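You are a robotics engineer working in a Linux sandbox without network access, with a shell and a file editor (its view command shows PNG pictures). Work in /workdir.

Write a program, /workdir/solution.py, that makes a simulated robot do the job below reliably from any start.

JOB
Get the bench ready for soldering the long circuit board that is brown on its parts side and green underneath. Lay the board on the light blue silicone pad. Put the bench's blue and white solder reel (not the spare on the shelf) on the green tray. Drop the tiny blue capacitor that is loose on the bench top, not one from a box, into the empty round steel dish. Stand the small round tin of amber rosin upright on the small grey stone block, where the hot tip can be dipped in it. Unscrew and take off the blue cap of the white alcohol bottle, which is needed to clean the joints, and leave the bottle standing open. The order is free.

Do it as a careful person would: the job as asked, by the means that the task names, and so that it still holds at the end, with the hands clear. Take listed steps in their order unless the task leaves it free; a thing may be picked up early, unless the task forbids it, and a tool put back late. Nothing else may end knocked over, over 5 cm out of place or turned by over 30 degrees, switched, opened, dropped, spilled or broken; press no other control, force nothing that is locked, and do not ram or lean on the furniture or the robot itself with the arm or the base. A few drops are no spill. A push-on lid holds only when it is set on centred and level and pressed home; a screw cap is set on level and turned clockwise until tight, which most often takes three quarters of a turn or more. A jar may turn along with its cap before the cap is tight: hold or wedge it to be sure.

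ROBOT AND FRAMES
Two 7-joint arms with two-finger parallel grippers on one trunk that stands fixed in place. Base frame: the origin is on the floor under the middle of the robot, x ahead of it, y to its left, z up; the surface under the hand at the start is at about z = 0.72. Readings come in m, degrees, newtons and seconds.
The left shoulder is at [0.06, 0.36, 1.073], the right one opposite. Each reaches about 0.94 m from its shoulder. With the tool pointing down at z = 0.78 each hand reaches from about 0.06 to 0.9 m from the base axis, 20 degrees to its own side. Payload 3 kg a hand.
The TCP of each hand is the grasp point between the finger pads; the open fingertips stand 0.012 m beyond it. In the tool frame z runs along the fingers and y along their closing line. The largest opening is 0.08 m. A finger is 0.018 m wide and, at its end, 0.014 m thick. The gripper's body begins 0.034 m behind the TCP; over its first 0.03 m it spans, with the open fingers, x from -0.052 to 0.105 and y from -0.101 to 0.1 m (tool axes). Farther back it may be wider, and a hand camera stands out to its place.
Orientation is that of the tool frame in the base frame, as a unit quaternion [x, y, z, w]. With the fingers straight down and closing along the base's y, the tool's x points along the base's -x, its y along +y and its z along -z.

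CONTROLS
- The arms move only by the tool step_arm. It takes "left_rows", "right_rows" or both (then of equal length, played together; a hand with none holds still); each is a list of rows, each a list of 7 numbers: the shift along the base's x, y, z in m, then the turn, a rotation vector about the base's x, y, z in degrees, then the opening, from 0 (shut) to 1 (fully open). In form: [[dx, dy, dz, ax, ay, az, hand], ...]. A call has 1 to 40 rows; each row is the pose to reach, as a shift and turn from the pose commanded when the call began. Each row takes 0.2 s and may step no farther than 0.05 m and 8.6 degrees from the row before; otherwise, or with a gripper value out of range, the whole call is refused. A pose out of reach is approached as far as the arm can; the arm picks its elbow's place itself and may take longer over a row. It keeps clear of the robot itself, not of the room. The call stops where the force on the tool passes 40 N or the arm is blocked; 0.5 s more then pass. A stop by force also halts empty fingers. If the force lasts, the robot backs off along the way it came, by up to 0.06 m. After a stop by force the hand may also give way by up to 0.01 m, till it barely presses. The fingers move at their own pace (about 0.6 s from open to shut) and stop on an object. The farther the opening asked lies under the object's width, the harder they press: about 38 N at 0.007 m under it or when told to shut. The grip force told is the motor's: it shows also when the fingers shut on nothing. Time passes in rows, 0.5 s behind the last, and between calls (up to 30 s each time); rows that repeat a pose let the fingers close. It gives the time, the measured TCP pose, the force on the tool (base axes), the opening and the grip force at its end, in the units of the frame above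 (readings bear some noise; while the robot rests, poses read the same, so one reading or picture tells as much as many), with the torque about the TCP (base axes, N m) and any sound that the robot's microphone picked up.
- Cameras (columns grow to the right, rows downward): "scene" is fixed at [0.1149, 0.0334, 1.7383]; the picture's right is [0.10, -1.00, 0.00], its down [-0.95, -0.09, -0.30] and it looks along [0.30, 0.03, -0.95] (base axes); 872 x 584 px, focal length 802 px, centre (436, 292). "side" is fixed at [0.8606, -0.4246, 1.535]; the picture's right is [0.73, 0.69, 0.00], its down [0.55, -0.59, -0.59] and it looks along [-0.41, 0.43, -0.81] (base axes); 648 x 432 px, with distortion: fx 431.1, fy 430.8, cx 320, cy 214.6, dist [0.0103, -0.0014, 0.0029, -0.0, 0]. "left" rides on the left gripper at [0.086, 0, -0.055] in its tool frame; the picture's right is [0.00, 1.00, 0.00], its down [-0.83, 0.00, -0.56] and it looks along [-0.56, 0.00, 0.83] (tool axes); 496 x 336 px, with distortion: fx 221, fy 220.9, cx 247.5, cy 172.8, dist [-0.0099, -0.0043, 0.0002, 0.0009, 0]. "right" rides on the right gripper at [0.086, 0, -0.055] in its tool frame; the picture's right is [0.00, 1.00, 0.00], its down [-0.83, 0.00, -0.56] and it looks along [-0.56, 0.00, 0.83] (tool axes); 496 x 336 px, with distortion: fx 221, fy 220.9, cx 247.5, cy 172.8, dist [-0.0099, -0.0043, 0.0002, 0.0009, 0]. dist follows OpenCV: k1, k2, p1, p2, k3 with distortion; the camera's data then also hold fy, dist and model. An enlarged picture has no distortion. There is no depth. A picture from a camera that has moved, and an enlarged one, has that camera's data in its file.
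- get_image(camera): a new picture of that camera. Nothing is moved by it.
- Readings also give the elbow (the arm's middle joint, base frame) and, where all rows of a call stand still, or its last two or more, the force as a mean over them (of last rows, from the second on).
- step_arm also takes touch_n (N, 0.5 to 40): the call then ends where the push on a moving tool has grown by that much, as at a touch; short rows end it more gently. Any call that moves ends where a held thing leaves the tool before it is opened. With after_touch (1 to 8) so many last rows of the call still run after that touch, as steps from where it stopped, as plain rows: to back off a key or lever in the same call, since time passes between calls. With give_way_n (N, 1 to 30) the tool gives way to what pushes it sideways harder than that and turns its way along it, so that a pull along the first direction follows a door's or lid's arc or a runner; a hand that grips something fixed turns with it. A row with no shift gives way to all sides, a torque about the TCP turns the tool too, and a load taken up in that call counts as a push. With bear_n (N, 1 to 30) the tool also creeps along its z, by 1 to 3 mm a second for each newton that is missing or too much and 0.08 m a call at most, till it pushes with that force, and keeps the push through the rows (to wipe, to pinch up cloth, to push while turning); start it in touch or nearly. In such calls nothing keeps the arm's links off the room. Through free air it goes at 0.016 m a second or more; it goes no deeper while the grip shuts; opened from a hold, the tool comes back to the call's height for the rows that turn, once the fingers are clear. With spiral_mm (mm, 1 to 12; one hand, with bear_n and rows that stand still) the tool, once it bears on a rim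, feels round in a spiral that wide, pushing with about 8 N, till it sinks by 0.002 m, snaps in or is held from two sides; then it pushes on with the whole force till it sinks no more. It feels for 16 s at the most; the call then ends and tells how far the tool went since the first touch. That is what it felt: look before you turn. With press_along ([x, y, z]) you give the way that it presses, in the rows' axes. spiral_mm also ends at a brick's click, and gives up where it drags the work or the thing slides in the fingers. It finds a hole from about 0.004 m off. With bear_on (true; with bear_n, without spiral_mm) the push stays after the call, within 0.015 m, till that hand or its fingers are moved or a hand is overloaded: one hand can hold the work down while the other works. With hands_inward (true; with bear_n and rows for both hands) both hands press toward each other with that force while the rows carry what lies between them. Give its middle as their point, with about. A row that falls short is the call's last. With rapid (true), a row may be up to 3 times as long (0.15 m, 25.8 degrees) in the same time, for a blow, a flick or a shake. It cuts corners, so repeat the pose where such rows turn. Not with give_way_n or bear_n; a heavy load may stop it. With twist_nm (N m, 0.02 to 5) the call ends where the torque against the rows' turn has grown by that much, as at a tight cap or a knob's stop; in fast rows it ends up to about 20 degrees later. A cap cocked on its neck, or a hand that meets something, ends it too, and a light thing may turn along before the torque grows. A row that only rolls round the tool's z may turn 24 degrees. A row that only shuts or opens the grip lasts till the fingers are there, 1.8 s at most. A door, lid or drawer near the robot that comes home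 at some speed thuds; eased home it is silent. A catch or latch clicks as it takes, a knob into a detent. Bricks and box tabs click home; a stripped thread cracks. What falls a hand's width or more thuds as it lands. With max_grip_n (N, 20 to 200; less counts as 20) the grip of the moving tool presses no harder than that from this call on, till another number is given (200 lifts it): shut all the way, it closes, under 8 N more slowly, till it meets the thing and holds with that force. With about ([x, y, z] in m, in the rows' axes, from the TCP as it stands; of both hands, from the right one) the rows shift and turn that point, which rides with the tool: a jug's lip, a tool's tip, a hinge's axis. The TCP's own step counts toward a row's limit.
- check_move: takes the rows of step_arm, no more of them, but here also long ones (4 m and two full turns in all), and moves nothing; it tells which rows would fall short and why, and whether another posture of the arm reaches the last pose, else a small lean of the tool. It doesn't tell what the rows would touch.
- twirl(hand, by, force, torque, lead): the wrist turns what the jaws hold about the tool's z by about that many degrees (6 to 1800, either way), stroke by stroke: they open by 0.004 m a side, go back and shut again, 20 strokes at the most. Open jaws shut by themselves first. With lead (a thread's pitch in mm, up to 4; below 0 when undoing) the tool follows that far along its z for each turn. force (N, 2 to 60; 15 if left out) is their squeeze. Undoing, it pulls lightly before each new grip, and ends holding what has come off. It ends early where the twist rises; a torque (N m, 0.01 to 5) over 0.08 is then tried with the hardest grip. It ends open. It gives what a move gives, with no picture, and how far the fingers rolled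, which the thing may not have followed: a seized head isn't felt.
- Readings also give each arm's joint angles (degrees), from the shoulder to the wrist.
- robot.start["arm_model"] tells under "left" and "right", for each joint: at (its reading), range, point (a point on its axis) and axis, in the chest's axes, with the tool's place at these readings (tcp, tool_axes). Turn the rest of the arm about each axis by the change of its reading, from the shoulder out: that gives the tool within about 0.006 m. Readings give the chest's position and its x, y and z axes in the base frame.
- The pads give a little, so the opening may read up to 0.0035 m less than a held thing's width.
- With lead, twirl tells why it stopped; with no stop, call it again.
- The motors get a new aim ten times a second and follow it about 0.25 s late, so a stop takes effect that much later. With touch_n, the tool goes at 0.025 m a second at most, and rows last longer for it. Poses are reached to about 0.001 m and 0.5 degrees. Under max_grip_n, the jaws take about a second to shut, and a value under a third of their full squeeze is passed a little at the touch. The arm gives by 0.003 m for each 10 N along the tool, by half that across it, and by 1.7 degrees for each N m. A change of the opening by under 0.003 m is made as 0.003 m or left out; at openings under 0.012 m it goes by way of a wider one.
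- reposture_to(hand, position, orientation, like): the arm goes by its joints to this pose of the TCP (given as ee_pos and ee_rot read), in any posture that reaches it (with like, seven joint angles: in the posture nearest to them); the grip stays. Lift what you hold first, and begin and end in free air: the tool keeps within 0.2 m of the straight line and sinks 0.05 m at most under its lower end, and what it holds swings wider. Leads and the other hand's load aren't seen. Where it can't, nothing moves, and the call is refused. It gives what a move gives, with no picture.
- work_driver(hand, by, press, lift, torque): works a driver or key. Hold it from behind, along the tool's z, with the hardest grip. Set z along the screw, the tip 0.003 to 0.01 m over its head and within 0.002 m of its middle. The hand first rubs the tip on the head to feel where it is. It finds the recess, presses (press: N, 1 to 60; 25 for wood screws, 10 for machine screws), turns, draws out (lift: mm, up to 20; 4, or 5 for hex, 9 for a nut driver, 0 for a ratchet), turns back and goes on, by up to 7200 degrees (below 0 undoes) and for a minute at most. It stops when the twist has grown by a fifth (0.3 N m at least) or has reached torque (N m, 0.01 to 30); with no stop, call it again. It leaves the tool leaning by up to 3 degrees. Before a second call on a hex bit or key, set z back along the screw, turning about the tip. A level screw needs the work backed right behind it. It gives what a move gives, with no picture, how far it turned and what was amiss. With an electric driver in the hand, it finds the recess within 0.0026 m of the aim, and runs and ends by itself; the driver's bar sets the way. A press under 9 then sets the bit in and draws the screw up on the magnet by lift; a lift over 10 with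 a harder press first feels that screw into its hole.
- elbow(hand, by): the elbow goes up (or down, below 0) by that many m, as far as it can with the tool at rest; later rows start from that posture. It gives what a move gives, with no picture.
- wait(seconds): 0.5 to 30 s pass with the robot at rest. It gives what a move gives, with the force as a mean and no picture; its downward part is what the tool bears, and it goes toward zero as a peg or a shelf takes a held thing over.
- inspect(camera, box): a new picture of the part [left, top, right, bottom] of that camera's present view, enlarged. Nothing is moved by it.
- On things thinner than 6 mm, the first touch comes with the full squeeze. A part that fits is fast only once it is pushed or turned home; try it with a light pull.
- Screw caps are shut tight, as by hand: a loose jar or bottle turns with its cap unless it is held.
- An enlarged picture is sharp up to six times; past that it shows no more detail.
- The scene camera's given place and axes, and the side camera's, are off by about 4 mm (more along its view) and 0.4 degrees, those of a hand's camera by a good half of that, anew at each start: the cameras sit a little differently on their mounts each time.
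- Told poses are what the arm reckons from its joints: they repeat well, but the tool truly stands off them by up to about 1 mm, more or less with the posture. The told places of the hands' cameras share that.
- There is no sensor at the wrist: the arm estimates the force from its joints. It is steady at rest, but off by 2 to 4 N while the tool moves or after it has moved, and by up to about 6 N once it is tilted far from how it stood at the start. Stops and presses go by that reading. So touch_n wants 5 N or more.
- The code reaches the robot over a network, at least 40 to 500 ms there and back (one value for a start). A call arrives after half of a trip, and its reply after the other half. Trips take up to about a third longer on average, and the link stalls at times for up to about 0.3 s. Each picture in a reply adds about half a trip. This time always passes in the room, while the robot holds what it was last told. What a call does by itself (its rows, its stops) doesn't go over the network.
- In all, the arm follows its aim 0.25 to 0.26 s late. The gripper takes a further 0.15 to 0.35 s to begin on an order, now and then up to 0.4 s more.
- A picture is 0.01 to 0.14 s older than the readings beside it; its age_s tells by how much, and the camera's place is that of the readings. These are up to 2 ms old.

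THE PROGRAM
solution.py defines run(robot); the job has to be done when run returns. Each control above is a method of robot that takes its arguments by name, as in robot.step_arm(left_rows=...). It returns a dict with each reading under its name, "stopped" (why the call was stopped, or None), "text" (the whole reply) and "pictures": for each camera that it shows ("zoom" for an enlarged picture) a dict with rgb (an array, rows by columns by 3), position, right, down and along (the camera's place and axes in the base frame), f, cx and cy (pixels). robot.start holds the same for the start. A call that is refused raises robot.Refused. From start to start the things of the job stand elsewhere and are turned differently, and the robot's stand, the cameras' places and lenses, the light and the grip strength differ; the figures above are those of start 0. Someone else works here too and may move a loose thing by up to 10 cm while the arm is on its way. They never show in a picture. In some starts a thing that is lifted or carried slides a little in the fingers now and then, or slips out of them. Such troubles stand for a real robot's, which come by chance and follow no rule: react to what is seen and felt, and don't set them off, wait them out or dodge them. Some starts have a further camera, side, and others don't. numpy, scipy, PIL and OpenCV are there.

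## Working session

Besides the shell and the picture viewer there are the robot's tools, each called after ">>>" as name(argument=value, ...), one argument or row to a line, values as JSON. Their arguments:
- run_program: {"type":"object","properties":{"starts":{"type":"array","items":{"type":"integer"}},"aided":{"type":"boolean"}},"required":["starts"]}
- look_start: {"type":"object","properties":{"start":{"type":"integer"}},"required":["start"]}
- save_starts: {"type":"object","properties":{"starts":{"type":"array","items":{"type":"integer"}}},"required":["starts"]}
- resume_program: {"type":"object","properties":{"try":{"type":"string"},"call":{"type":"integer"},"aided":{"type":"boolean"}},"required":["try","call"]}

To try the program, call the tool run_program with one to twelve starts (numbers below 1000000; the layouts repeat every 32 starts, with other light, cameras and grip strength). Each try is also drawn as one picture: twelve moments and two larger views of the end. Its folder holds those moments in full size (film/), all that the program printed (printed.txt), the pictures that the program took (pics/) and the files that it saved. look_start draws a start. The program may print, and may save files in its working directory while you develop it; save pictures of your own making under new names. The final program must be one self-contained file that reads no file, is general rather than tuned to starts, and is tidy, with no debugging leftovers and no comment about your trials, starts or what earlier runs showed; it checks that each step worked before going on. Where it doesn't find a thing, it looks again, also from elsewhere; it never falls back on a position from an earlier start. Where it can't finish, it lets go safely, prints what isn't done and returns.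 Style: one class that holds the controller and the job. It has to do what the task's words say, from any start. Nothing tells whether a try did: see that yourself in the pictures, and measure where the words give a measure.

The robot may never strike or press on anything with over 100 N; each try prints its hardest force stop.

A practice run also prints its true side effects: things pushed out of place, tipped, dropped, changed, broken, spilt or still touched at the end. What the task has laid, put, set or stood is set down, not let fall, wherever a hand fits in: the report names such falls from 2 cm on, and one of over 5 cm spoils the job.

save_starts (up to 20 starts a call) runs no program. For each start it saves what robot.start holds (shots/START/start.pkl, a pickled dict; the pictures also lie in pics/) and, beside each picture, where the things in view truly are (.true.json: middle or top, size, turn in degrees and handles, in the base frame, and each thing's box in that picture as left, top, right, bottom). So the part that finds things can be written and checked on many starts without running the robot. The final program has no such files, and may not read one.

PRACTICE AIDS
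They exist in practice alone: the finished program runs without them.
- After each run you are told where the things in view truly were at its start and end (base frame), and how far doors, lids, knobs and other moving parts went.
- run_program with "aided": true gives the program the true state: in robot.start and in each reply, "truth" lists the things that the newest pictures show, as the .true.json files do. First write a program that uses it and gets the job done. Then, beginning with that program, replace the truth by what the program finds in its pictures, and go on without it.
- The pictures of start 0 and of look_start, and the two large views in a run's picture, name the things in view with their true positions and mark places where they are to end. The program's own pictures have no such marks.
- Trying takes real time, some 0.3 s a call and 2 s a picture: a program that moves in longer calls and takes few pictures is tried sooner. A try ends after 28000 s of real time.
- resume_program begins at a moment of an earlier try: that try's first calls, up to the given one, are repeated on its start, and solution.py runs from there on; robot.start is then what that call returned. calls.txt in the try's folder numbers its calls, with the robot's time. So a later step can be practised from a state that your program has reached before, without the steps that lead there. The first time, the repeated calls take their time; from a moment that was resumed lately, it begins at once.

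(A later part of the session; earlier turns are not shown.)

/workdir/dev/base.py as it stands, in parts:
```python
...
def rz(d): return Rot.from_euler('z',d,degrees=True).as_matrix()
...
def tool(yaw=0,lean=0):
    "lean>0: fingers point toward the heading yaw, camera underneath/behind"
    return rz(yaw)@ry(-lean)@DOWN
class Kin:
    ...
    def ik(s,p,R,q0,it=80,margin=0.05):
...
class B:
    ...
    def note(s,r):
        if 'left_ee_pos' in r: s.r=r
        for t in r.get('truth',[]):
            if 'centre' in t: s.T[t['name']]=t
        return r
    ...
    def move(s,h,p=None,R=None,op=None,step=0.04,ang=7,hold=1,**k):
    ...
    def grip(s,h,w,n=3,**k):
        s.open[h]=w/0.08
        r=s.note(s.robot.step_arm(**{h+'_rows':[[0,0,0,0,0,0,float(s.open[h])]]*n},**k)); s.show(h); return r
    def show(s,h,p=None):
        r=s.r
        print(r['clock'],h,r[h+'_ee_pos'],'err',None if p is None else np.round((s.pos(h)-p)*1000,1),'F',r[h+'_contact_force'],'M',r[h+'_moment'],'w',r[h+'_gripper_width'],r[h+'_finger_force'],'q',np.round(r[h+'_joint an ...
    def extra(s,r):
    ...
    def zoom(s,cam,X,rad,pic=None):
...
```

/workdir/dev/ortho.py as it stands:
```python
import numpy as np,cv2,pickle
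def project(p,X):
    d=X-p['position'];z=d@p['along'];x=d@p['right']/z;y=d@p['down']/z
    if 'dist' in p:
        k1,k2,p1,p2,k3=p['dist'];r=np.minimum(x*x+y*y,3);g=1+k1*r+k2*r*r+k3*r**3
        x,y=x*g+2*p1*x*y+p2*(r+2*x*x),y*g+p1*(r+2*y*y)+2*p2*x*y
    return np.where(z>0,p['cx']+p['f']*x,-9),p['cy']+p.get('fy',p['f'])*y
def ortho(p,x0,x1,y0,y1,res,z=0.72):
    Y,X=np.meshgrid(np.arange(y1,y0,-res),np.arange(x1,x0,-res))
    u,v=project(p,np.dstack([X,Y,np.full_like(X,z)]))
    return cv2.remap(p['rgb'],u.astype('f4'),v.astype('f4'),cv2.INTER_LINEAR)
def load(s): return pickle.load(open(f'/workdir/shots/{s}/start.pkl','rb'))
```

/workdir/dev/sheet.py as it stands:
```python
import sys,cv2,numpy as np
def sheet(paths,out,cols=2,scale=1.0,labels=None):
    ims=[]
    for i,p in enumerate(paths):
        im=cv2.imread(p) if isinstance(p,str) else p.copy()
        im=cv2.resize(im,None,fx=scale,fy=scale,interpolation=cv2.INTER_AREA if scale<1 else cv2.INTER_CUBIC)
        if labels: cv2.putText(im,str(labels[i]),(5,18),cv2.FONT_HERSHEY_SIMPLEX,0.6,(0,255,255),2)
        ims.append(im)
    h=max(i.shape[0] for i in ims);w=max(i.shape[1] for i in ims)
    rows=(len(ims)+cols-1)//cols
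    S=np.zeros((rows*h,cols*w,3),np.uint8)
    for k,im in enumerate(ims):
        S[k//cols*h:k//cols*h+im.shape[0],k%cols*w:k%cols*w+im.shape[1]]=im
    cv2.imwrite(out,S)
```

```bash
cd /workdir; sed -i "s/r\['stopped'\] or '',s.extra(r))/[e[:160] for e in s.extra(r)] or '')/" dev/base.py; cat > solution.py <<'E'
import sys,pickle; sys.path.insert(0,'/workdir/dev')
from base import *
FL=rz(180)
def run(robot):
    b=B(robot)
    c=np.array(b.T['alcohol bottle']['centre']); c[2]=0.72
    hy=-110
    R=tool(hy,85)@FL; p=c+[0,0,0.065]; back=p-R[:,2]*0.08
    q,ok=b.kin['left'].ik(back+[0,0,0.12],R,np.radians([20,40,0,130,85,85,5])); print(np.degrees(q),ok)
    b.note(robot.reposture_to(hand='left',position=list(back+[0,0,0.12]),orientation=list(Rot.from_matrix(R).as_quat()),like=list(np.degrees(q)))); b.show('left',back+[0,0,0.12])
    b.move('left',back,R,op=1,step=0.03)
    b.zoom('left',c+[0,0,0.08],0.07)
    b.move('left',p,R,step=0.015)
    b.grip('left',0.0,n=5,max_grip_n=40)
    b.zoom('scene',c+[0,0,0.08],0.15)
    print(b.T['alcohol bottle'])
    top=c+[0,0,0.1255]
    y0=hy+180-45
    R=tool(y0,40)
    b.move('right',top-R[:,2]*0.08+[0,0,0.05],R,op=0.55)
    b.move('right',top-R[:,2]*0.05,R)
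    b.zoom('right',top,0.05)
    b.move('right',top,R,step=0.01)
    for i in range(6):
        b.grip('right',0.0,n=4)
        if i==0: b.zoom('scene',c+[0,0,0.1],0.15)
        b.move('right',top+[0,0,0.001],tool(y0+90,40),ang=7.5); b.show('left')
        b.zoom('scene',c+[0,0,0.1],0.15)
        for n in('alcohol bottle','alcohol bottle cap'): t=b.T[n]; print('   ',t['centre'],t['yaw'],t['tilt'],t['foot_top_z'])
        b.move('right',top+[0,0,0.005],tool(y0+90,40),step=0.002); b.show('left')
        b.move('right',top+[0,0,0.0005],tool(y0+90,40),step=0.003)
        b.grip('right',0.042,n=2)
        b.move('right',top,tool(y0,40),ang=8)
E
```

```text
(no output)
```

>>> run_program(
  starts=[8],
  aided=true,
)

```text
start 8: the program ran to its end; ended at 87 s after 53 calls; force stops 0; side effects: alcohol bottle is still touched; picture: runs/006_start8/film.png
truly, at the start (base frame, m): green control board middle [0.431, 0.196, 0.728], turned -59.0 degrees; blue silicone heat pad middle [0.422, -0.055, 0.724], turned -101.0 degrees; solder reel middle [0.464, -0.165, 0.73], turned 7.0 degrees; green tray top [0.485, -0.266, 0.722], turned 2.0 degrees; new blue capacitor middle [0.501, 0.379, 0.726], turned 25.0 degrees; steel dish middle [0.421, 0.357, 0.736], turned -133.0 degrees; rosin tin middle [0.582, -0.135, 0.732], turned -67.0 degrees; grey abrasive block middle [0.615, -0.237, 0.727], turned 47.0 degrees; alcohol bottle middle [0.383, 0.049, 0.781], turned -160.0 degrees; alcohol bottle cap middle [0.383, 0.049, 0.838], turned -160.0 degrees; bulged capacitor middle [0.444, 0.162, 0.728], turned -59.0 degrees; green tray middle [0.485, -0.266, 0.727], turned 2.0 degrees; black test probe middle [0.672, 0.336, 0.725], turned -104.0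 degrees; red test probe middle [0.69, 0.317, 0.725], turned -97.0 degrees; gun trigger middle [0.738, 0.219, 0.746], slid to -0.0 (shut 0.0, open 0.005); soldering gun cord middle [0.715, -0.296, 0.725]
truly, at the end (base frame, m): green control board middle [0.431, 0.196, 0.728], turned -59.0 degrees; blue silicone heat pad middle [0.422, -0.055, 0.724], turned -101.0 degrees; solder reel middle [0.464, -0.165, 0.73], turned 7.0 degrees; green tray top [0.485, -0.266, 0.722], turned 2.0 degrees; new blue capacitor middle [0.501, 0.379, 0.726], turned 25.0 degrees; steel dish middle [0.421, 0.357, 0.736], turned -133.0 degrees; rosin tin middle [0.582, -0.135, 0.732], turned -67.0 degrees; grey abrasive block middle [0.615, -0.237, 0.727], turned 47.0 degrees; alcohol bottle middle [0.383, 0.049, 0.781], turned -156.0 degrees; alcohol bottle cap middle [0.383, 0.05, 0.84], turned 12.0 degrees; bulged capacitor middle [0.444, 0.162, 0.728], turned -59.0 degrees; green tray middle [0.485, -0.266, 0.727], turned 2.0 degrees; gun trigger middle [0.738, 0.219, 0.746], slid to -0.0 (shut 0.0, open 0.005); soldering gun middle [0.75, 0.208, 0.746], turned 80.0 degrees; red test probe middle [0.69, 0.317, 0.725], turned -97.0 degrees; black test probe middle [0.672, 0.336, 0.725], turned -104.0 degrees
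truly, parts that move: gun trigger slides from 0 (shut) to 5 (open) mm: -0 at the start, -0 to -0 on the way, -0 at the end
0294 41.5 q [-116, -25, 165, 150, -13, -33, 12] ['right hand out of reach, approached as far as the arm can: row 1 (row 1: joint 3, 6 at its end (1 is at the shoulder); short by 0.001 m and 3.0 degrees)']
73.6 right [0.3848, 0.0518, 0.8479] err None F [-0.2, 0.8, -1.6] M [-0.29, 0.09, -0.2] w 0.0426 0.2 q [-116, -25, 165, 150, -13, -33, 12] 
75.5 right [0.383, 0.0488, 0.8486] err [ 0.  -0.2  3.1] F [0.2, 0.8, 1.6] M [-0.19, 0.25, -0.24] w 0.0426 0.0 q [-78, -31, 142, 148, 25, -24, 22] 
77.6 right [0.3826, 0.0492, 0.8485] err None F [0.0, 0.7, 1.2] M [-0.19, 0.28, -0.11] w 0.0297 40.8 q [-78, -31, 142, 148, 25, -24, 22] 
79.3 right [0.3832, 0.0497, 0.8489] err [0.2 0.7 2.4] F [0.0, -1.3, -1.6] M [-0.17, 0.28, -0.01] w 0.0297 41.0 q [-110, -25, 164, 150, 1, -33, 11] ['right hand out of reach, approached as far as the arm can: row 4 (row 4: joint 3, 6 at its end (1 is at the shoulder); short by 0.002 m and 7.0 degrees)']
79.3 left [0.3829, 0.0489, 0.7854] err None F [-0.2, 4.4, 2.3] M [0.12, 0.16, -0.11] w 0.0493 39.5 q [17, 40, 0, 132, 87, 86, 8] ['right hand out of reach, approached as far as the arm can: row 4 (row 4: joint 3, 6 at its end (1 is at the shoulder); short by 0.002 m and 7.0 degrees)']
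    [0.383, 0.05, 0.781] -156.0 1 [0.72, 0.843]
    [0.384, 0.05, 0.84] 2.0 1 [0.833, 0.847]
81.2 right [0.3835, 0.0506, 0.8494] err [ 0.5  1.6 -1.1] F [-1.1, -1.8, -9.0] M [0.08, -0.14, -0.04] w 0.0297 40.8 q [-116, -24, 165, 150, -11, -32, 12] ['right hand out of reach, approached as far as the arm can: row 2 (row 2: joint 3, 6 at its end (1 is at the shoulder); short by 0.001 m and 7.0 degrees)']
81.2 left [0.383, 0.0491, 0.7857] err None F [0.1, 3.7, 5.6] M [0.23, -0.02, 0.02] w 0.0493 39.6 q [17, 41, 0, 132, 87, 86, 8] ['right hand out of reach, approached as far as the arm can: row 2 (row 2: joint 3, 6 at its end (1 is at the shoulder); short by 0.001 m and 7.0 degrees)']
82.3 right [0.3837, 0.0509, 0.8499] err [0.7 1.9 3.9] F [0.5, -1.2, -8.7] M [-0.23, 0.44, -0.05] w 0.0297 41.4 q [-118, -24, 165, 150, -17, -33, 13] ['right hand out of reach, approached as far as the arm can: row 1 (row 1: joint 3, 6 at its end (1 is at the shoulder); short by 0.001 m and 4.0 degrees)']
84.8 right [0.3838, 0.0509, 0.8495] err None F [0.4, 1.1, -1.0] M [-0.36, 0.28, -0.12] w 0.0417 0.0 q [-118, -24, 165, 149, -18, -33, 13] 
86.7 right [0.3828, 0.0494, 0.8471] err [-0.2  0.4  1.6] F [1.2, -0.2, -0.9] M [-0.29, 0.14, -0.06] w 0.0417 0.1 q [-79, -31, 143, 148, 24, -24, 22]
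```

```bash
cd /workdir; cat $(ls -d runs/* | tail -1)/printed.txt | cut -c1-260 | head -50
```

```text
[ 12.94990764  19.42420974  -7.2350849  140.34792365  76.08430336
  92.2681415   19.2023735 ] True
2.7 left [0.4106, 0.1239, 0.9118] err [ 0.3  0.  -0.2] F [-0.9, 2.6, 1.6] M [0.26, -0.02, 0.05] w 0.0801 0.1 q [13, 20, -8, 140, 76, 92, 19] 
4.6 left [0.41, 0.1241, 0.7923] err [-0.3  0.2  0.3] F [-0.6, 2.7, 0.9] M [0.13, -0.15, -0.16] w 0.0801 0.0 q [12, 40, -5, 131, 78, 90, 8] 
7.5 left [0.3832, 0.0485, 0.7854] err [ 0.2 -0.5  0.4] F [-1.5, 3.0, 0.4] M [0.28, 0.05, 0.23] w 0.0801 0.0 q [18, 40, 0, 132, 87, 86, 8] 
10.0 left [0.3833, 0.0485, 0.7855] err None F [-1.7, 3.9, 5.7] M [0.38, 0.18, 0.09] w 0.0496 41.4 q [18, 40, 0, 132, 87, 86, 8] 
{'name': 'alcohol bottle', 'centre': [0.383, 0.049, 0.781], 'size': [0.052, 0.052, 0.122], 'yaw': -159.0, 'tilt': 0, 'foot_top_z': [0.72, 0.842]}
13.3 right [0.3356, 0.0271, 0.9558] err [-0.8 -0.2 -1. ] F [0.2, -0.6, 0.3] M [-0.32, 0.3, 0.01] w 0.044 0.0 q [-22, -27, 75, 157, -43, -7, 79] 
14.8 right [0.3545, 0.0352, 0.8851] err [ 0.6 -0.2  1.3] F [0.6, 0.3, -0.8] M [-0.07, 0.34, -0.01] w 0.044 0.0 q [-49, -41, 102, 153, -37, -22, 82] 
17.7 right [0.3832, 0.0493, 0.8448] err [ 0.2  0.3 -0.7] F [0.3, -0.9, 0.6] M [-0.2, 0.24, -0.06] w 0.044 0.1 q [-61, -48, 112, 146, -37, -26, 86] 
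19.8 right [0.3833, 0.0488, 0.8449] err None F [0.2, -0.3, 0.6] M [-0.19, 0.3, -0.02] w 0.0294 41.2 q [-61, -48, 112, 146, -37, -26, 86] 
23.8 right [0.384, 0.0502, 0.8456] err [ 1.   1.2 -0.9] F [-1.0, -2.2, -7.3] M [-0.05, 0.05, -0.21] w 0.0294 40.3 q [-110, -26, 164, 150, 3, -33, 10] ['right hand out of reach, approached as far as the arm can: row 4 (row 4: joint 3, 6 at its end (1 is at the 
23.8 left [0.3836, 0.0498, 0.7855] err None F [0.2, 4.8, 5.9] M [0.23, 0.12, 0.1] w 0.0496 40.9 q [17, 40, 0, 132, 87, 86, 8] ['right hand out of reach, approached as far as the arm can: row 4 (row 4: joint 3, 6 at its end (1 is at the shoulder); short by 0.00
    [0.384, 0.05, 0.781] -158.0 1 [0.72, 0.843]
    [0.384, 0.051, 0.839] -139.0 1 [0.831, 0.846]
25.7 right [0.3846, 0.0507, 0.8463] err [ 1.6  1.7 -4.2] F [-1.3, -1.0, -10.1] M [-0.35, -0.17, -0.26] w 0.0294 40.8 q [-116, -25, 165, 150, -12, -33, 12] ['right hand out of reach, approached as far as the arm can: row 2 (row 2: joint 3, 6 at its end (1 is at
25.7 left [0.3839, 0.0495, 0.7865] err None F [-0.2, 5.2, 9.6] M [0.16, 0.22, 0.03] w 0.0496 40.2 q [17, 40, 0, 132, 87, 86, 8] ['right hand out of reach, approached as far as the arm can: row 2 (row 2: joint 3, 6 at its end (1 is at the shoulder); short by 0.
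26.8 right [0.3842, 0.0513, 0.8467] err [1.2 2.3 0.7] F [-0.9, -1.1, -11.5] M [-0.32, 0.06, -0.11] w 0.0294 41.1 q [-118, -25, 164, 149, -18, -33, 13] ['right hand out of reach, approached as far as the arm can: row 1 (row 1: joint 3, 6 at its end (1 is at the
29.4 right [0.3846, 0.0517, 0.8461] err None F [0.1, 1.0, -0.2] M [-0.28, 0.37, -0.15] w 0.0426 0.0 q [-118, -25, 164, 149, -18, -33, 13] 
31.3 right [0.3822, 0.0484, 0.8492] err [-0.8 -0.6  3.7] F [0.2, 0.2, -0.4] M [-0.09, 0.17, -0.13] w 0.0426 0.1 q [-79, -31, 142, 149, 23, -24, 24] 
33.4 right [0.3821, 0.0487, 0.8492] err None F [-0.4, 0.2, -0.2] M [-0.09, 0.22, -0.05] w 0.0291 40.9 q [-78, -31, 142, 149, 24, -24, 24] 
35.0 right [0.3826, 0.0493, 0.8497] err [-0.4  0.3  3.2] F [-4.1, -1.1, -1.3] M [-0.3, 0.15, -0.18] w 0.0291 40.5 q [-109, -25, 164, 150, 5, -33, 11] ['right hand out of reach, approached as far as the arm can: row 3 (row 3: joint 3, 6 at its end (1 is at the 
35.0 left [0.3833, 0.0495, 0.7854] err None F [1.3, 4.3, 5.9] M [0.35, 0.13, -0.11] w 0.0496 40.7 q [17, 40, 0, 132, 87, 86, 8] ['right hand out of reach, approached as far as the arm can: row 3 (row 3: joint 3, 6 at its end (1 is at the shoulder); short by 0.
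    [0.383, 0.05, 0.781] -158.0 1 [0.72, 0.843]
    [0.384, 0.051, 0.839] -110.0 1 [0.832, 0.846]
36.9 right [0.3837, 0.0502, 0.8499] err [ 0.7  1.2 -0.6] F [-2.7, -1.8, -2.7] M [-0.24, 0.28, -0.12] w 0.0291 40.6 q [-114, -24, 165, 150, -7, -32, 12] ['right hand out of reach, approached as far as the arm can: row 2 (row 2: joint 3, 6 at its end (1 is at th
36.9 left [0.3837, 0.05, 0.7857] err None F [1.7, 5.4, 6.5] M [0.17, 0.02, 0.0] w 0.0496 40.4 q [17, 41, 0, 132, 87, 86, 8] ['right hand out of reach, approached as far as the arm can: row 2 (row 2: joint 3, 6 at its end (1 is at the shoulder); short by 0.002 
38.0 right [0.3836, 0.0501, 0.85] err [0.6 1.1 4. ] F [-1.9, -1.4, -4.1] M [-0.36, 0.45, 0.01] w 0.0291 40.9 q [-116, -24, 165, 150, -13, -33, 12] ['right hand out of reach, approached as far as the arm can: row 1 (row 1: joint 3, 6 at its end (1 is at the sho
39.7 right [0.3834, 0.0513, 0.8521] err None F [0.2, -0.6, -2.7] M [0.01, 0.31, -0.12] w 0.0423 0.1 q [-116, -24, 165, 150, -13, -32, 12] 
41.6 right [0.3833, 0.0496, 0.8458] err [0.3 0.6 0.3] F [0.1, 1.4, 0.6] M [-0.18, 0.36, -0.19] w 0.0423 0.1 q [-78, -32, 141, 148, 21, -25, 26] 
43.7 right [0.3833, 0.0498, 0.8457] err None F [-0.2, 0.4, 0.2] M [-0.16, 0.37, -0.15] w 0.0294 40.7 q [-78, -32, 141, 148, 22, -25, 26] 
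45.3 right [0.3841, 0.0503, 0.8463] err [ 1.1  1.3 -0.2] F [-1.1, -0.9, -6.5] M [-0.13, 0.12, -0.2] w 0.0294 41.0 q [-108, -26, 163, 150, 4, -33, 11] ['right hand out of reach, approached as far as the arm can: row 3 (row 3: joint 3, 6 at its end (1 is at the 
45.3 left [0.3834, 0.049, 0.7857] err None F [0.2, 3.0, 4.5] M [-0.12, 0.0, 0.11] w 0.0496 39.7 q [17, 41, 0, 132, 87, 86, 8] ['right hand out of reach, approached as far as the arm can: row 3 (row 3: joint 3, 6 at its end (1 is at the shoulder); short by 0.00
    [0.383, 0.049, 0.782] -158.0 1 [0.72, 0.843]
    [0.384, 0.051, 0.839] -82.0 1 [0.832, 0.847]
47.2 right [0.3845, 0.0516, 0.8471] err [ 1.5  2.6 -3.4] F [-2.0, -1.8, -11.1] M [-0.07, 0.14, -0.15] w 0.0294 41.1 q [-114, -25, 165, 150, -6, -33, 11] ['right hand out of reach, approached as far as the arm can: row 2 (row 2: joint 3, 6 at its end (1 is at t
47.2 left [0.3837, 0.0492, 0.7866] err None F [0.2, 4.2, 9.1] M [0.04, 0.11, 0.05] w 0.0496 39.7 q [17, 40, 0, 132, 87, 86, 8] ['right hand out of reach, approached as far as the arm can: row 2 (row 2: joint 3, 6 at its end (1 is at the shoulder); short by 0.0
48.3 right [0.3843, 0.0517, 0.8474] err [1.3 2.7 1.4] F [-2.2, -2.0, -11.4] M [-0.11, 0.23, -0.11] w 0.0294 40.9 q [-116, -25, 165, 150, -12, -33, 12] ['right hand out of reach, approached as far as the arm can: row 1 (row 1: joint 3, 6 at its end (1 is at the
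50.8 right [0.3848, 0.0524, 0.8465] err None F [1.1, 1.1, -0.8] M [-0.22, 0.43, 0.09] w 0.0423 0.0 q [-116, -25, 165, 149, -12, -33, 12] 
52.7 right [0.3831, 0.048, 0.8494] err [ 0.1 -1.   3.9] F [-0.1, 1.2, 0.4] M [-0.26, 0.2, -0.21] w 0.0423 0.1 q [-78, -31, 142, 148, 26, -24, 22] 
55.0 right [0.3826, 0.0483, 0.8494] err None F [-0.2, 1.6, 0.2] M [-0.28, 0.22, -0.13] w 0.0294 41.2 q [-78, -31, 142, 148, 26, -24, 22] 
56.6 right [0.3829, 0.0488, 0.8497] err [-0.1 -0.2  3.2] F [-2.0, -0.2, -0.4] M [-0.29, 0.21, -0.09] w 0.0294 41.5 q [-108, -25, 164, 150, 6, -33, 10] ['right hand out of reach, approached as far as the arm can: row 3 (row 3: joint 3, 6 at its end (1 is at the
56.6 left [0.3828, 0.0491, 0.7855] err None F [-0.1, 2.4, 4.0] M [0.29, -0.13, 0.05] w 0.0493 39.4 q [18, 40, 0, 132, 87, 86, 8] ['right hand out of reach, approached as far as the arm can: row 3 (row 3: joint 3, 6 at its end (1 is at the shoulder); short by 0
    [0.383, 0.05, 0.781] -157.0 1 [0.72, 0.843]
    [0.384, 0.05, 0.839] -56.0 1 [0.832, 0.846]
58.5 right [0.3837, 0.0496, 0.8498] err [ 0.7  0.6 -0.7] F [-1.7, -0.4, -3.7] M [-0.29, 0.16, -0.07] w 0.0294 41.2 q [-114, -24, 165, 150, -6, -33, 11] ['right hand out of reach, approached as far as the arm can: row 2 (row 2: joint 3, 6 at its end (1 is at th
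58.5 left [0.3834, 0.0495, 0.7857] err None F [1.3, 3.8, 5.0] M [0.28, -0.11, -0.08] w 0.0493 39.5 q [17, 41, 0, 132, 87, 86, 8] ['right hand out of reach, approached as far as the arm can: row 2 (row 2: joint 3, 6 at its end (1 is at the shoulder); short by 0
59.7 right [0.3838, 0.0498, 0.85] err [0.8 0.8 4. ] F [-0.8, -0.1, -6.4] M [-0.08, 0.16, -0.08] w 0.0294 40.9 q [-116, -24, 164, 150, -12, -33, 12] ['right hand out of reach, approached as far as the arm can: row 1 (row 1: joint 3, 6 at its end (1 is at the sh
62.3 right [0.3837, 0.0498, 0.85] err None F [-0.2, 0.3, -0.8] M [-0.19, 0.31, -0.03] w 0.0423 0.0 q [-116, -24, 164, 150, -12, -33, 12] 
64.2 right [0.3831, 0.0502, 0.8468] err [0.1 1.2 1.3] F [0.0, -0.2, 0.1] M [-0.27, 0.19, -0.1] w 0.0423 0.0 q [-79, -32, 142, 148, 24, -24, 24] 
```

```bash
cd /workdir; python3 -c "
import sys,glob;sys.path.insert(0,'dev')
from sheet import *
f=sorted(glob.glob('runs/006_start8/pics/*zoom*.png'));print(len(f))
import cv2
ims=[cv2.resize(cv2.imread(f[i]),(600,400)) for i in (0,1,2,3)]
sheet(ims,'view/a.png',2,1)
"
```

```text
10
```

View /workdir/view/a.png

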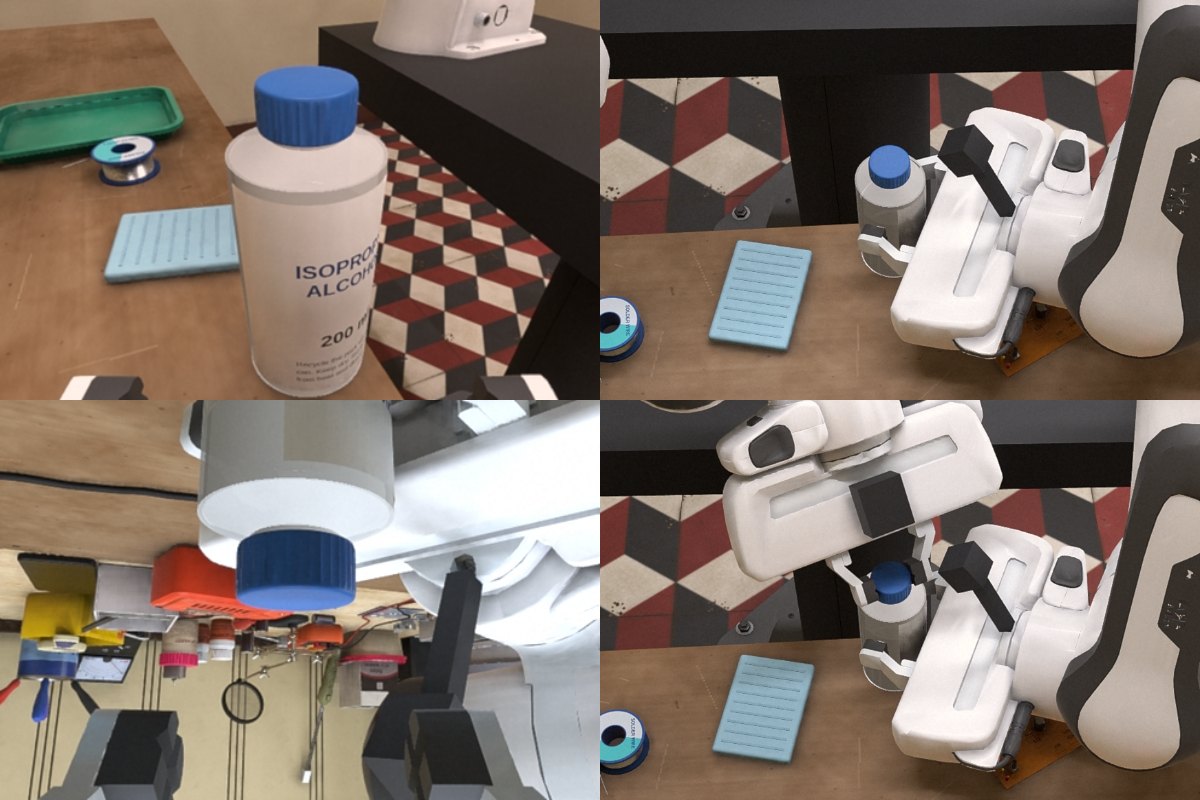

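```bash
cd /workdir; cat > dev/bik.py <<'E'
import numpy as np,cv2
from scipy.spatial.transform import Rotation as Rot
def pose(heading,tilt=0.0):
    h,t=np.broadcast_arrays(np.asarray(heading,float),np.asarray(tilt,float))
    return Rot.from_euler('ZY',np.stack([h,t+180],-1),degrees=True).as_matrix()
class K:
    def __init__(s,m,chest):
        s.at=np.radians(m['at']); s.rng=np.radians(m['range']); s.pt=np.array(m['point'])+chest
        s.rng[3,0]=np.radians(27)
        s.ax=np.array(m['axis']); s.ax/=np.linalg.norm(s.ax,axis=1)[:,None]
        s.K=np.array([np.cross(np.eye(3),a) for a in s.ax])
        s.tcp=np.array(m['tcp'])+chest; s.R=Rot.from_matrix(np.array(m['tool_axes']).T).as_matrix()
    def fk(s,q):
        n=len(q);R=np.tile(np.eye(3),(n,1,1));t=np.zeros((n,3));P=[];A=[]
        for i in range(7):
            p=R@s.pt[i]+t;P.append(p);A.append(R@s.ax[i]);a=(q[:,i]-s.at[i])[:,None,None]
            R=R@(np.eye(3)+np.sin(a)*s.K[i]+(1-np.cos(a))*(s.K[i]@s.K[i]));t=p-R@s.pt[i]
        return R@s.tcp+t,R@s.R,np.stack(P,1),np.stack(A,1)
    def ik(s,p,R,q,it=50):
        q=q.copy();mid=s.rng.mean(1);half=np.ptp(s.rng,axis=1)/2
        for k in range(it):
            x,Q,P,A=s.fk(q)
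            e=np.hstack([p-x,0.25*Rot.from_matrix(R@Q.transpose(0,2,1)).as_rotvec()])
            J=np.concatenate([np.cross(A,x[:,None]-P),0.25*A],2).transpose(0,2,1)
            u=(q-mid)/half;g=-(0.25*u**5+0.15*q*[0,0,1,0,0,0,0])*(k<it-8)
            d=g+(J.transpose(0,2,1)@np.linalg.solve(J@J.transpose(0,2,1)+1e-4*np.eye(6),(e-(J@g[...,None])[...,0])[...,None]))[...,0]
            q=np.clip(q+d*np.minimum(1,0.4/(np.abs(d).max(1,keepdims=True)+1e-9)),s.rng[:,0],s.rng[:,1])
        m=np.degrees(np.minimum(q-s.rng[:,0],s.rng[:,1]-q).min(1))
        return q,np.where(np.linalg.norm(e,axis=1)<1e-3,m,-1000*np.linalg.norm(e,axis=1))
    def best(s,p,R):
        n=len(R);p=np.broadcast_to(p,(n,3));w=p-0.2*R[:,:,2]-s.pt[0]
        seeds=[(a,b) for a in(-70,0,70) for b in(-150,-45,60)]
        q=np.radians([[0,25,0,115,a,60,b] for a,b in seeds])[None].repeat(n,0)
        q[:,:,0]=(np.arctan2(w[:,1],w[:,0])*s.ax[0,2])[:,None]
        q,m=s.ik(p.repeat(9,0),R.repeat(9,0),q.reshape(-1,7))
        q=q.reshape(n,9,7);m=m.reshape(n,9);i=m.argmax(1)
        return q[range(n),i],m[range(n),i]
E
cat > dev/ik2.py <<'E'
import sys,time;sys.path.insert(0,'dev')
from bik import *
from ortho import load
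d=load(0)
A={h:K(d['arm_model'][h],np.array(d['chest position'])) for h in('left','right')}
print(pose(0).round(2).tolist(),pose(0,30)[:,2])
F=np.arange(-180,180,15)
print('finger dir  '+' '.join('%4d'%f for f in F))
for b in((0.32,0.10),(0.38,0.05),(0.37,0.23),(0.45,-0.11),(0.55,0.0),(0.64,-0.18)):
    print('bottle',b)
    for H,T in(('left','right'),('right','left')):
        q,m=A[H].best(np.array([*b,0.785]),pose(F+180,85)); print(H[0],'hold      '+' '.join('%4d'%max(x,-9) for x in m))
        for t in(25,-25):
            q,m=A[T].best(np.array([*b,0.845]),pose(F+(0 if t>0 else 180),t)); print(' ',T[0],'opp %3d '%t+' '.join('%4d'%max(x,-9) for x in m))
E
time python3 dev/ik2.py
python3 -c "
import sys;sys.path.insert(0,'dev')
from ortho import *
im=ortho(load(7)['pictures']['scene'],-0.2,0.4,-0.6,0.6,0.002,0.74)[...,::-1].copy()
for x in np.arange(-0.2,0.41,0.1): v=int((0.4-x)/0.002);cv2.line(im,(0,v),(999,v),(0,255,0));cv2.putText(im,'%.1f'%x,(0,v),0,0.4,(0,255,255))
cv2.imwrite('view/a.png',im)"
```

```text
[[-1.0, 0.0, 0.0], [0.0, 1.0, 0.0], [-0.0, 0.0, -1.0]] [-0.5        0.        -0.8660254]
finger dir  -180 -165 -150 -135 -120 -105  -90  -75  -60  -45  -30  -15    0   15   30   45   60   75   90  105  120  135  150  165
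bottle (0.32, 0.1)
l hold        48   51   51   43   35   28   21   16   11   11   11   15   21   28   35   43   51   51   48   46   44   43   44   46
  r opp  25   40   38   38   36   29   28   36   38   40   42   46   50   54   57   60   62   63   62   60   57   54   50   46   42
  r opp -25   35   33   31   31   28   35   38   38   39   42   46   50   53   57   52   42   33   25   17    9    6   11   17   27
r hold        34   25    3   -9   -9   -9   -6   25   33   40   46   51   50   43   33   15    9   16   33   42   50   51   46   41
  l opp  25   15   13   15   17   20   23   25   27   28   30   28   27   25   23   20   17   15   13   14   21   21   13   20   20
  l opp -25   12    5   -6   14   16   19   15   15   22   29   28   27   25   23   20   17   15   13   13   16   20   14   22   22
bottle (0.38, 0.05)
l hold        39   44   48   53   46   38   31   25   20   18   20   24   30   37   45   53   49   44   40   36   32   31   32   35
  r opp  25   37   36   37   32   26   34   37   37   40   43   46   50   54   57   59   61   61   59   57   54   50   46   42   39
  r opp -25   33   31   31   31   32   37   36   37   39   42   46   50   54   56   45   37   29   21   13    6   12   18   27   35
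r hold        31   22   -9   -9   -9   -9   23   31   38   44   49   53   44   38   23   11   11   25   38   45   53   49   44   38
  l opp  25   25   26   27   30   33   37   40   42   44   44   44   42   40   37   34   31   28   26   25   26   29   31   30   26
  l opp -25   21   22   25   28   26   17    9   15   23   31   39   42   40   37   34   31   28   26   25   26   29   31   29   24
bottle (0.37, 0.23)
l hold        48   50   52   50   42   35   28   21   15   10    7    8   10   15   21   28   35   42   50   52   50   48   47   47
  r opp  25   63   60   51   44   41   42   28   27   37   47   56   57   54   51   46   42   40   41   45   50   53   56   59   62
  r opp -25   36   51   48   42   38   42   48   57   64   62   60   57   54   51   46   42   34   24   15    6    1    9   17   26
r hold        -9   -9   -9   -9   -9   -9   -9   -9   -9   -9   26   36   43   47   33   14    0   10   29   47   44   38   30   15
  l opp  25   18   17   10    9   11   13   16   18   20   22   27   28   27   20   18   16   13   10    9   11   17   15   15   17
  l opp -25   16   17   11    4   -9   -9   19   22   11   18   23   23   22   22   18   16   13   10    9    9   10   13    8   16
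bottle (0.45, -0.11)
l hold        -9   19   32   40   46   50   45   25    8    3   19   37   51   47   41   34   24   -9   -9   -9   -9   -9   -9   -9
  r opp  25   28   31   31   32   29   28   28   30   33   36   40   43   46   47   48   48   46   44   41   38   34   31   29   28
  r opp -25   24   26   30   32   29   28   28   30   33   36   40   43   45   41   33   25   18   10   15   24   33   28   25   23
r hold        33   29   27   28   32   36   41   46   51   50   42   34   28   22   17   18   26   32   39   47   52   48   43   38
  l opp  25   53   56   60   65   64   62   60   58   57   57   58   59   61   64   66   58   50   41   31   36   36   36   42   49
  l opp -25   48   36   25   17   10    2   10   19   28   37   46   57   61   64   66   61   57   54   52   44   37   34   39   44
bottle (0.55, 0.0)
l hold        -9   -9   21   33   40   46   50   44   24    7    5   21   39   51   47   41   34   23   -9   -9   -9   -9   -9   -9
  r opp  25   50   42   36   35   38   31   40   49   58   66   64   62   60   58   57   57   58   60   62   64   65   60   56   53
  r opp -25   43   39   34   36   43   51   53   56   61   65   64   62   58   47   37   28   20   11    3   10   18   27   37   48
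r hold        -9   -9   -9   -9   -9   -9   -9   23   34   41   47   51   39   21    5    7   24   44   50   46   40   33   21   -9
  l opp  25   50   53   56   60   65   64   62   60   58   57   57   58   60   62   64   66   58   49   40   31   38   35   36   42
  l opp -25   43   48   37   27   18   10    3   11   20   28   37   47   58   62   64   65   61   56   53   51   43   36   34   39
bottle (0.64, -0.18)
l hold        -9   -9   -9   -9   -9   23   31   35   18   -1   12   33   33   26    3   -9   -9   -9   -9   -9   -9   -9   -9   -9
  r opp  25   40   35   36   33   34   43   52   60   66   64   61   59   58   57   58   59   61   63   65   63   59   55   52   48
  r opp -25   37   33   38   45   51   54   57   62   66   64   61   55   44   35   26   17    9    6   13   21   31   43   46   42
r hold        -9   -9   -9   -9   -9   -9   27   36   43   48   52   34   16    3   11   29   48   50   45   39   30   16   -9   -9
  l opp  25   46   43   34   20   -9   -9   -9   -9   -9   -9   -9   -9   -9   -9   -9   13   30   28   17    9   26   44   48   47
  l opp -25   46   43   32   20   -9   -9   -9   -9   -9   -9   -9   -9   -9   -9   -9   14   31   41   45   47   48   48   48   47
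real	0m4.642s
user	0m4.427s
sys	0m0.160s
```

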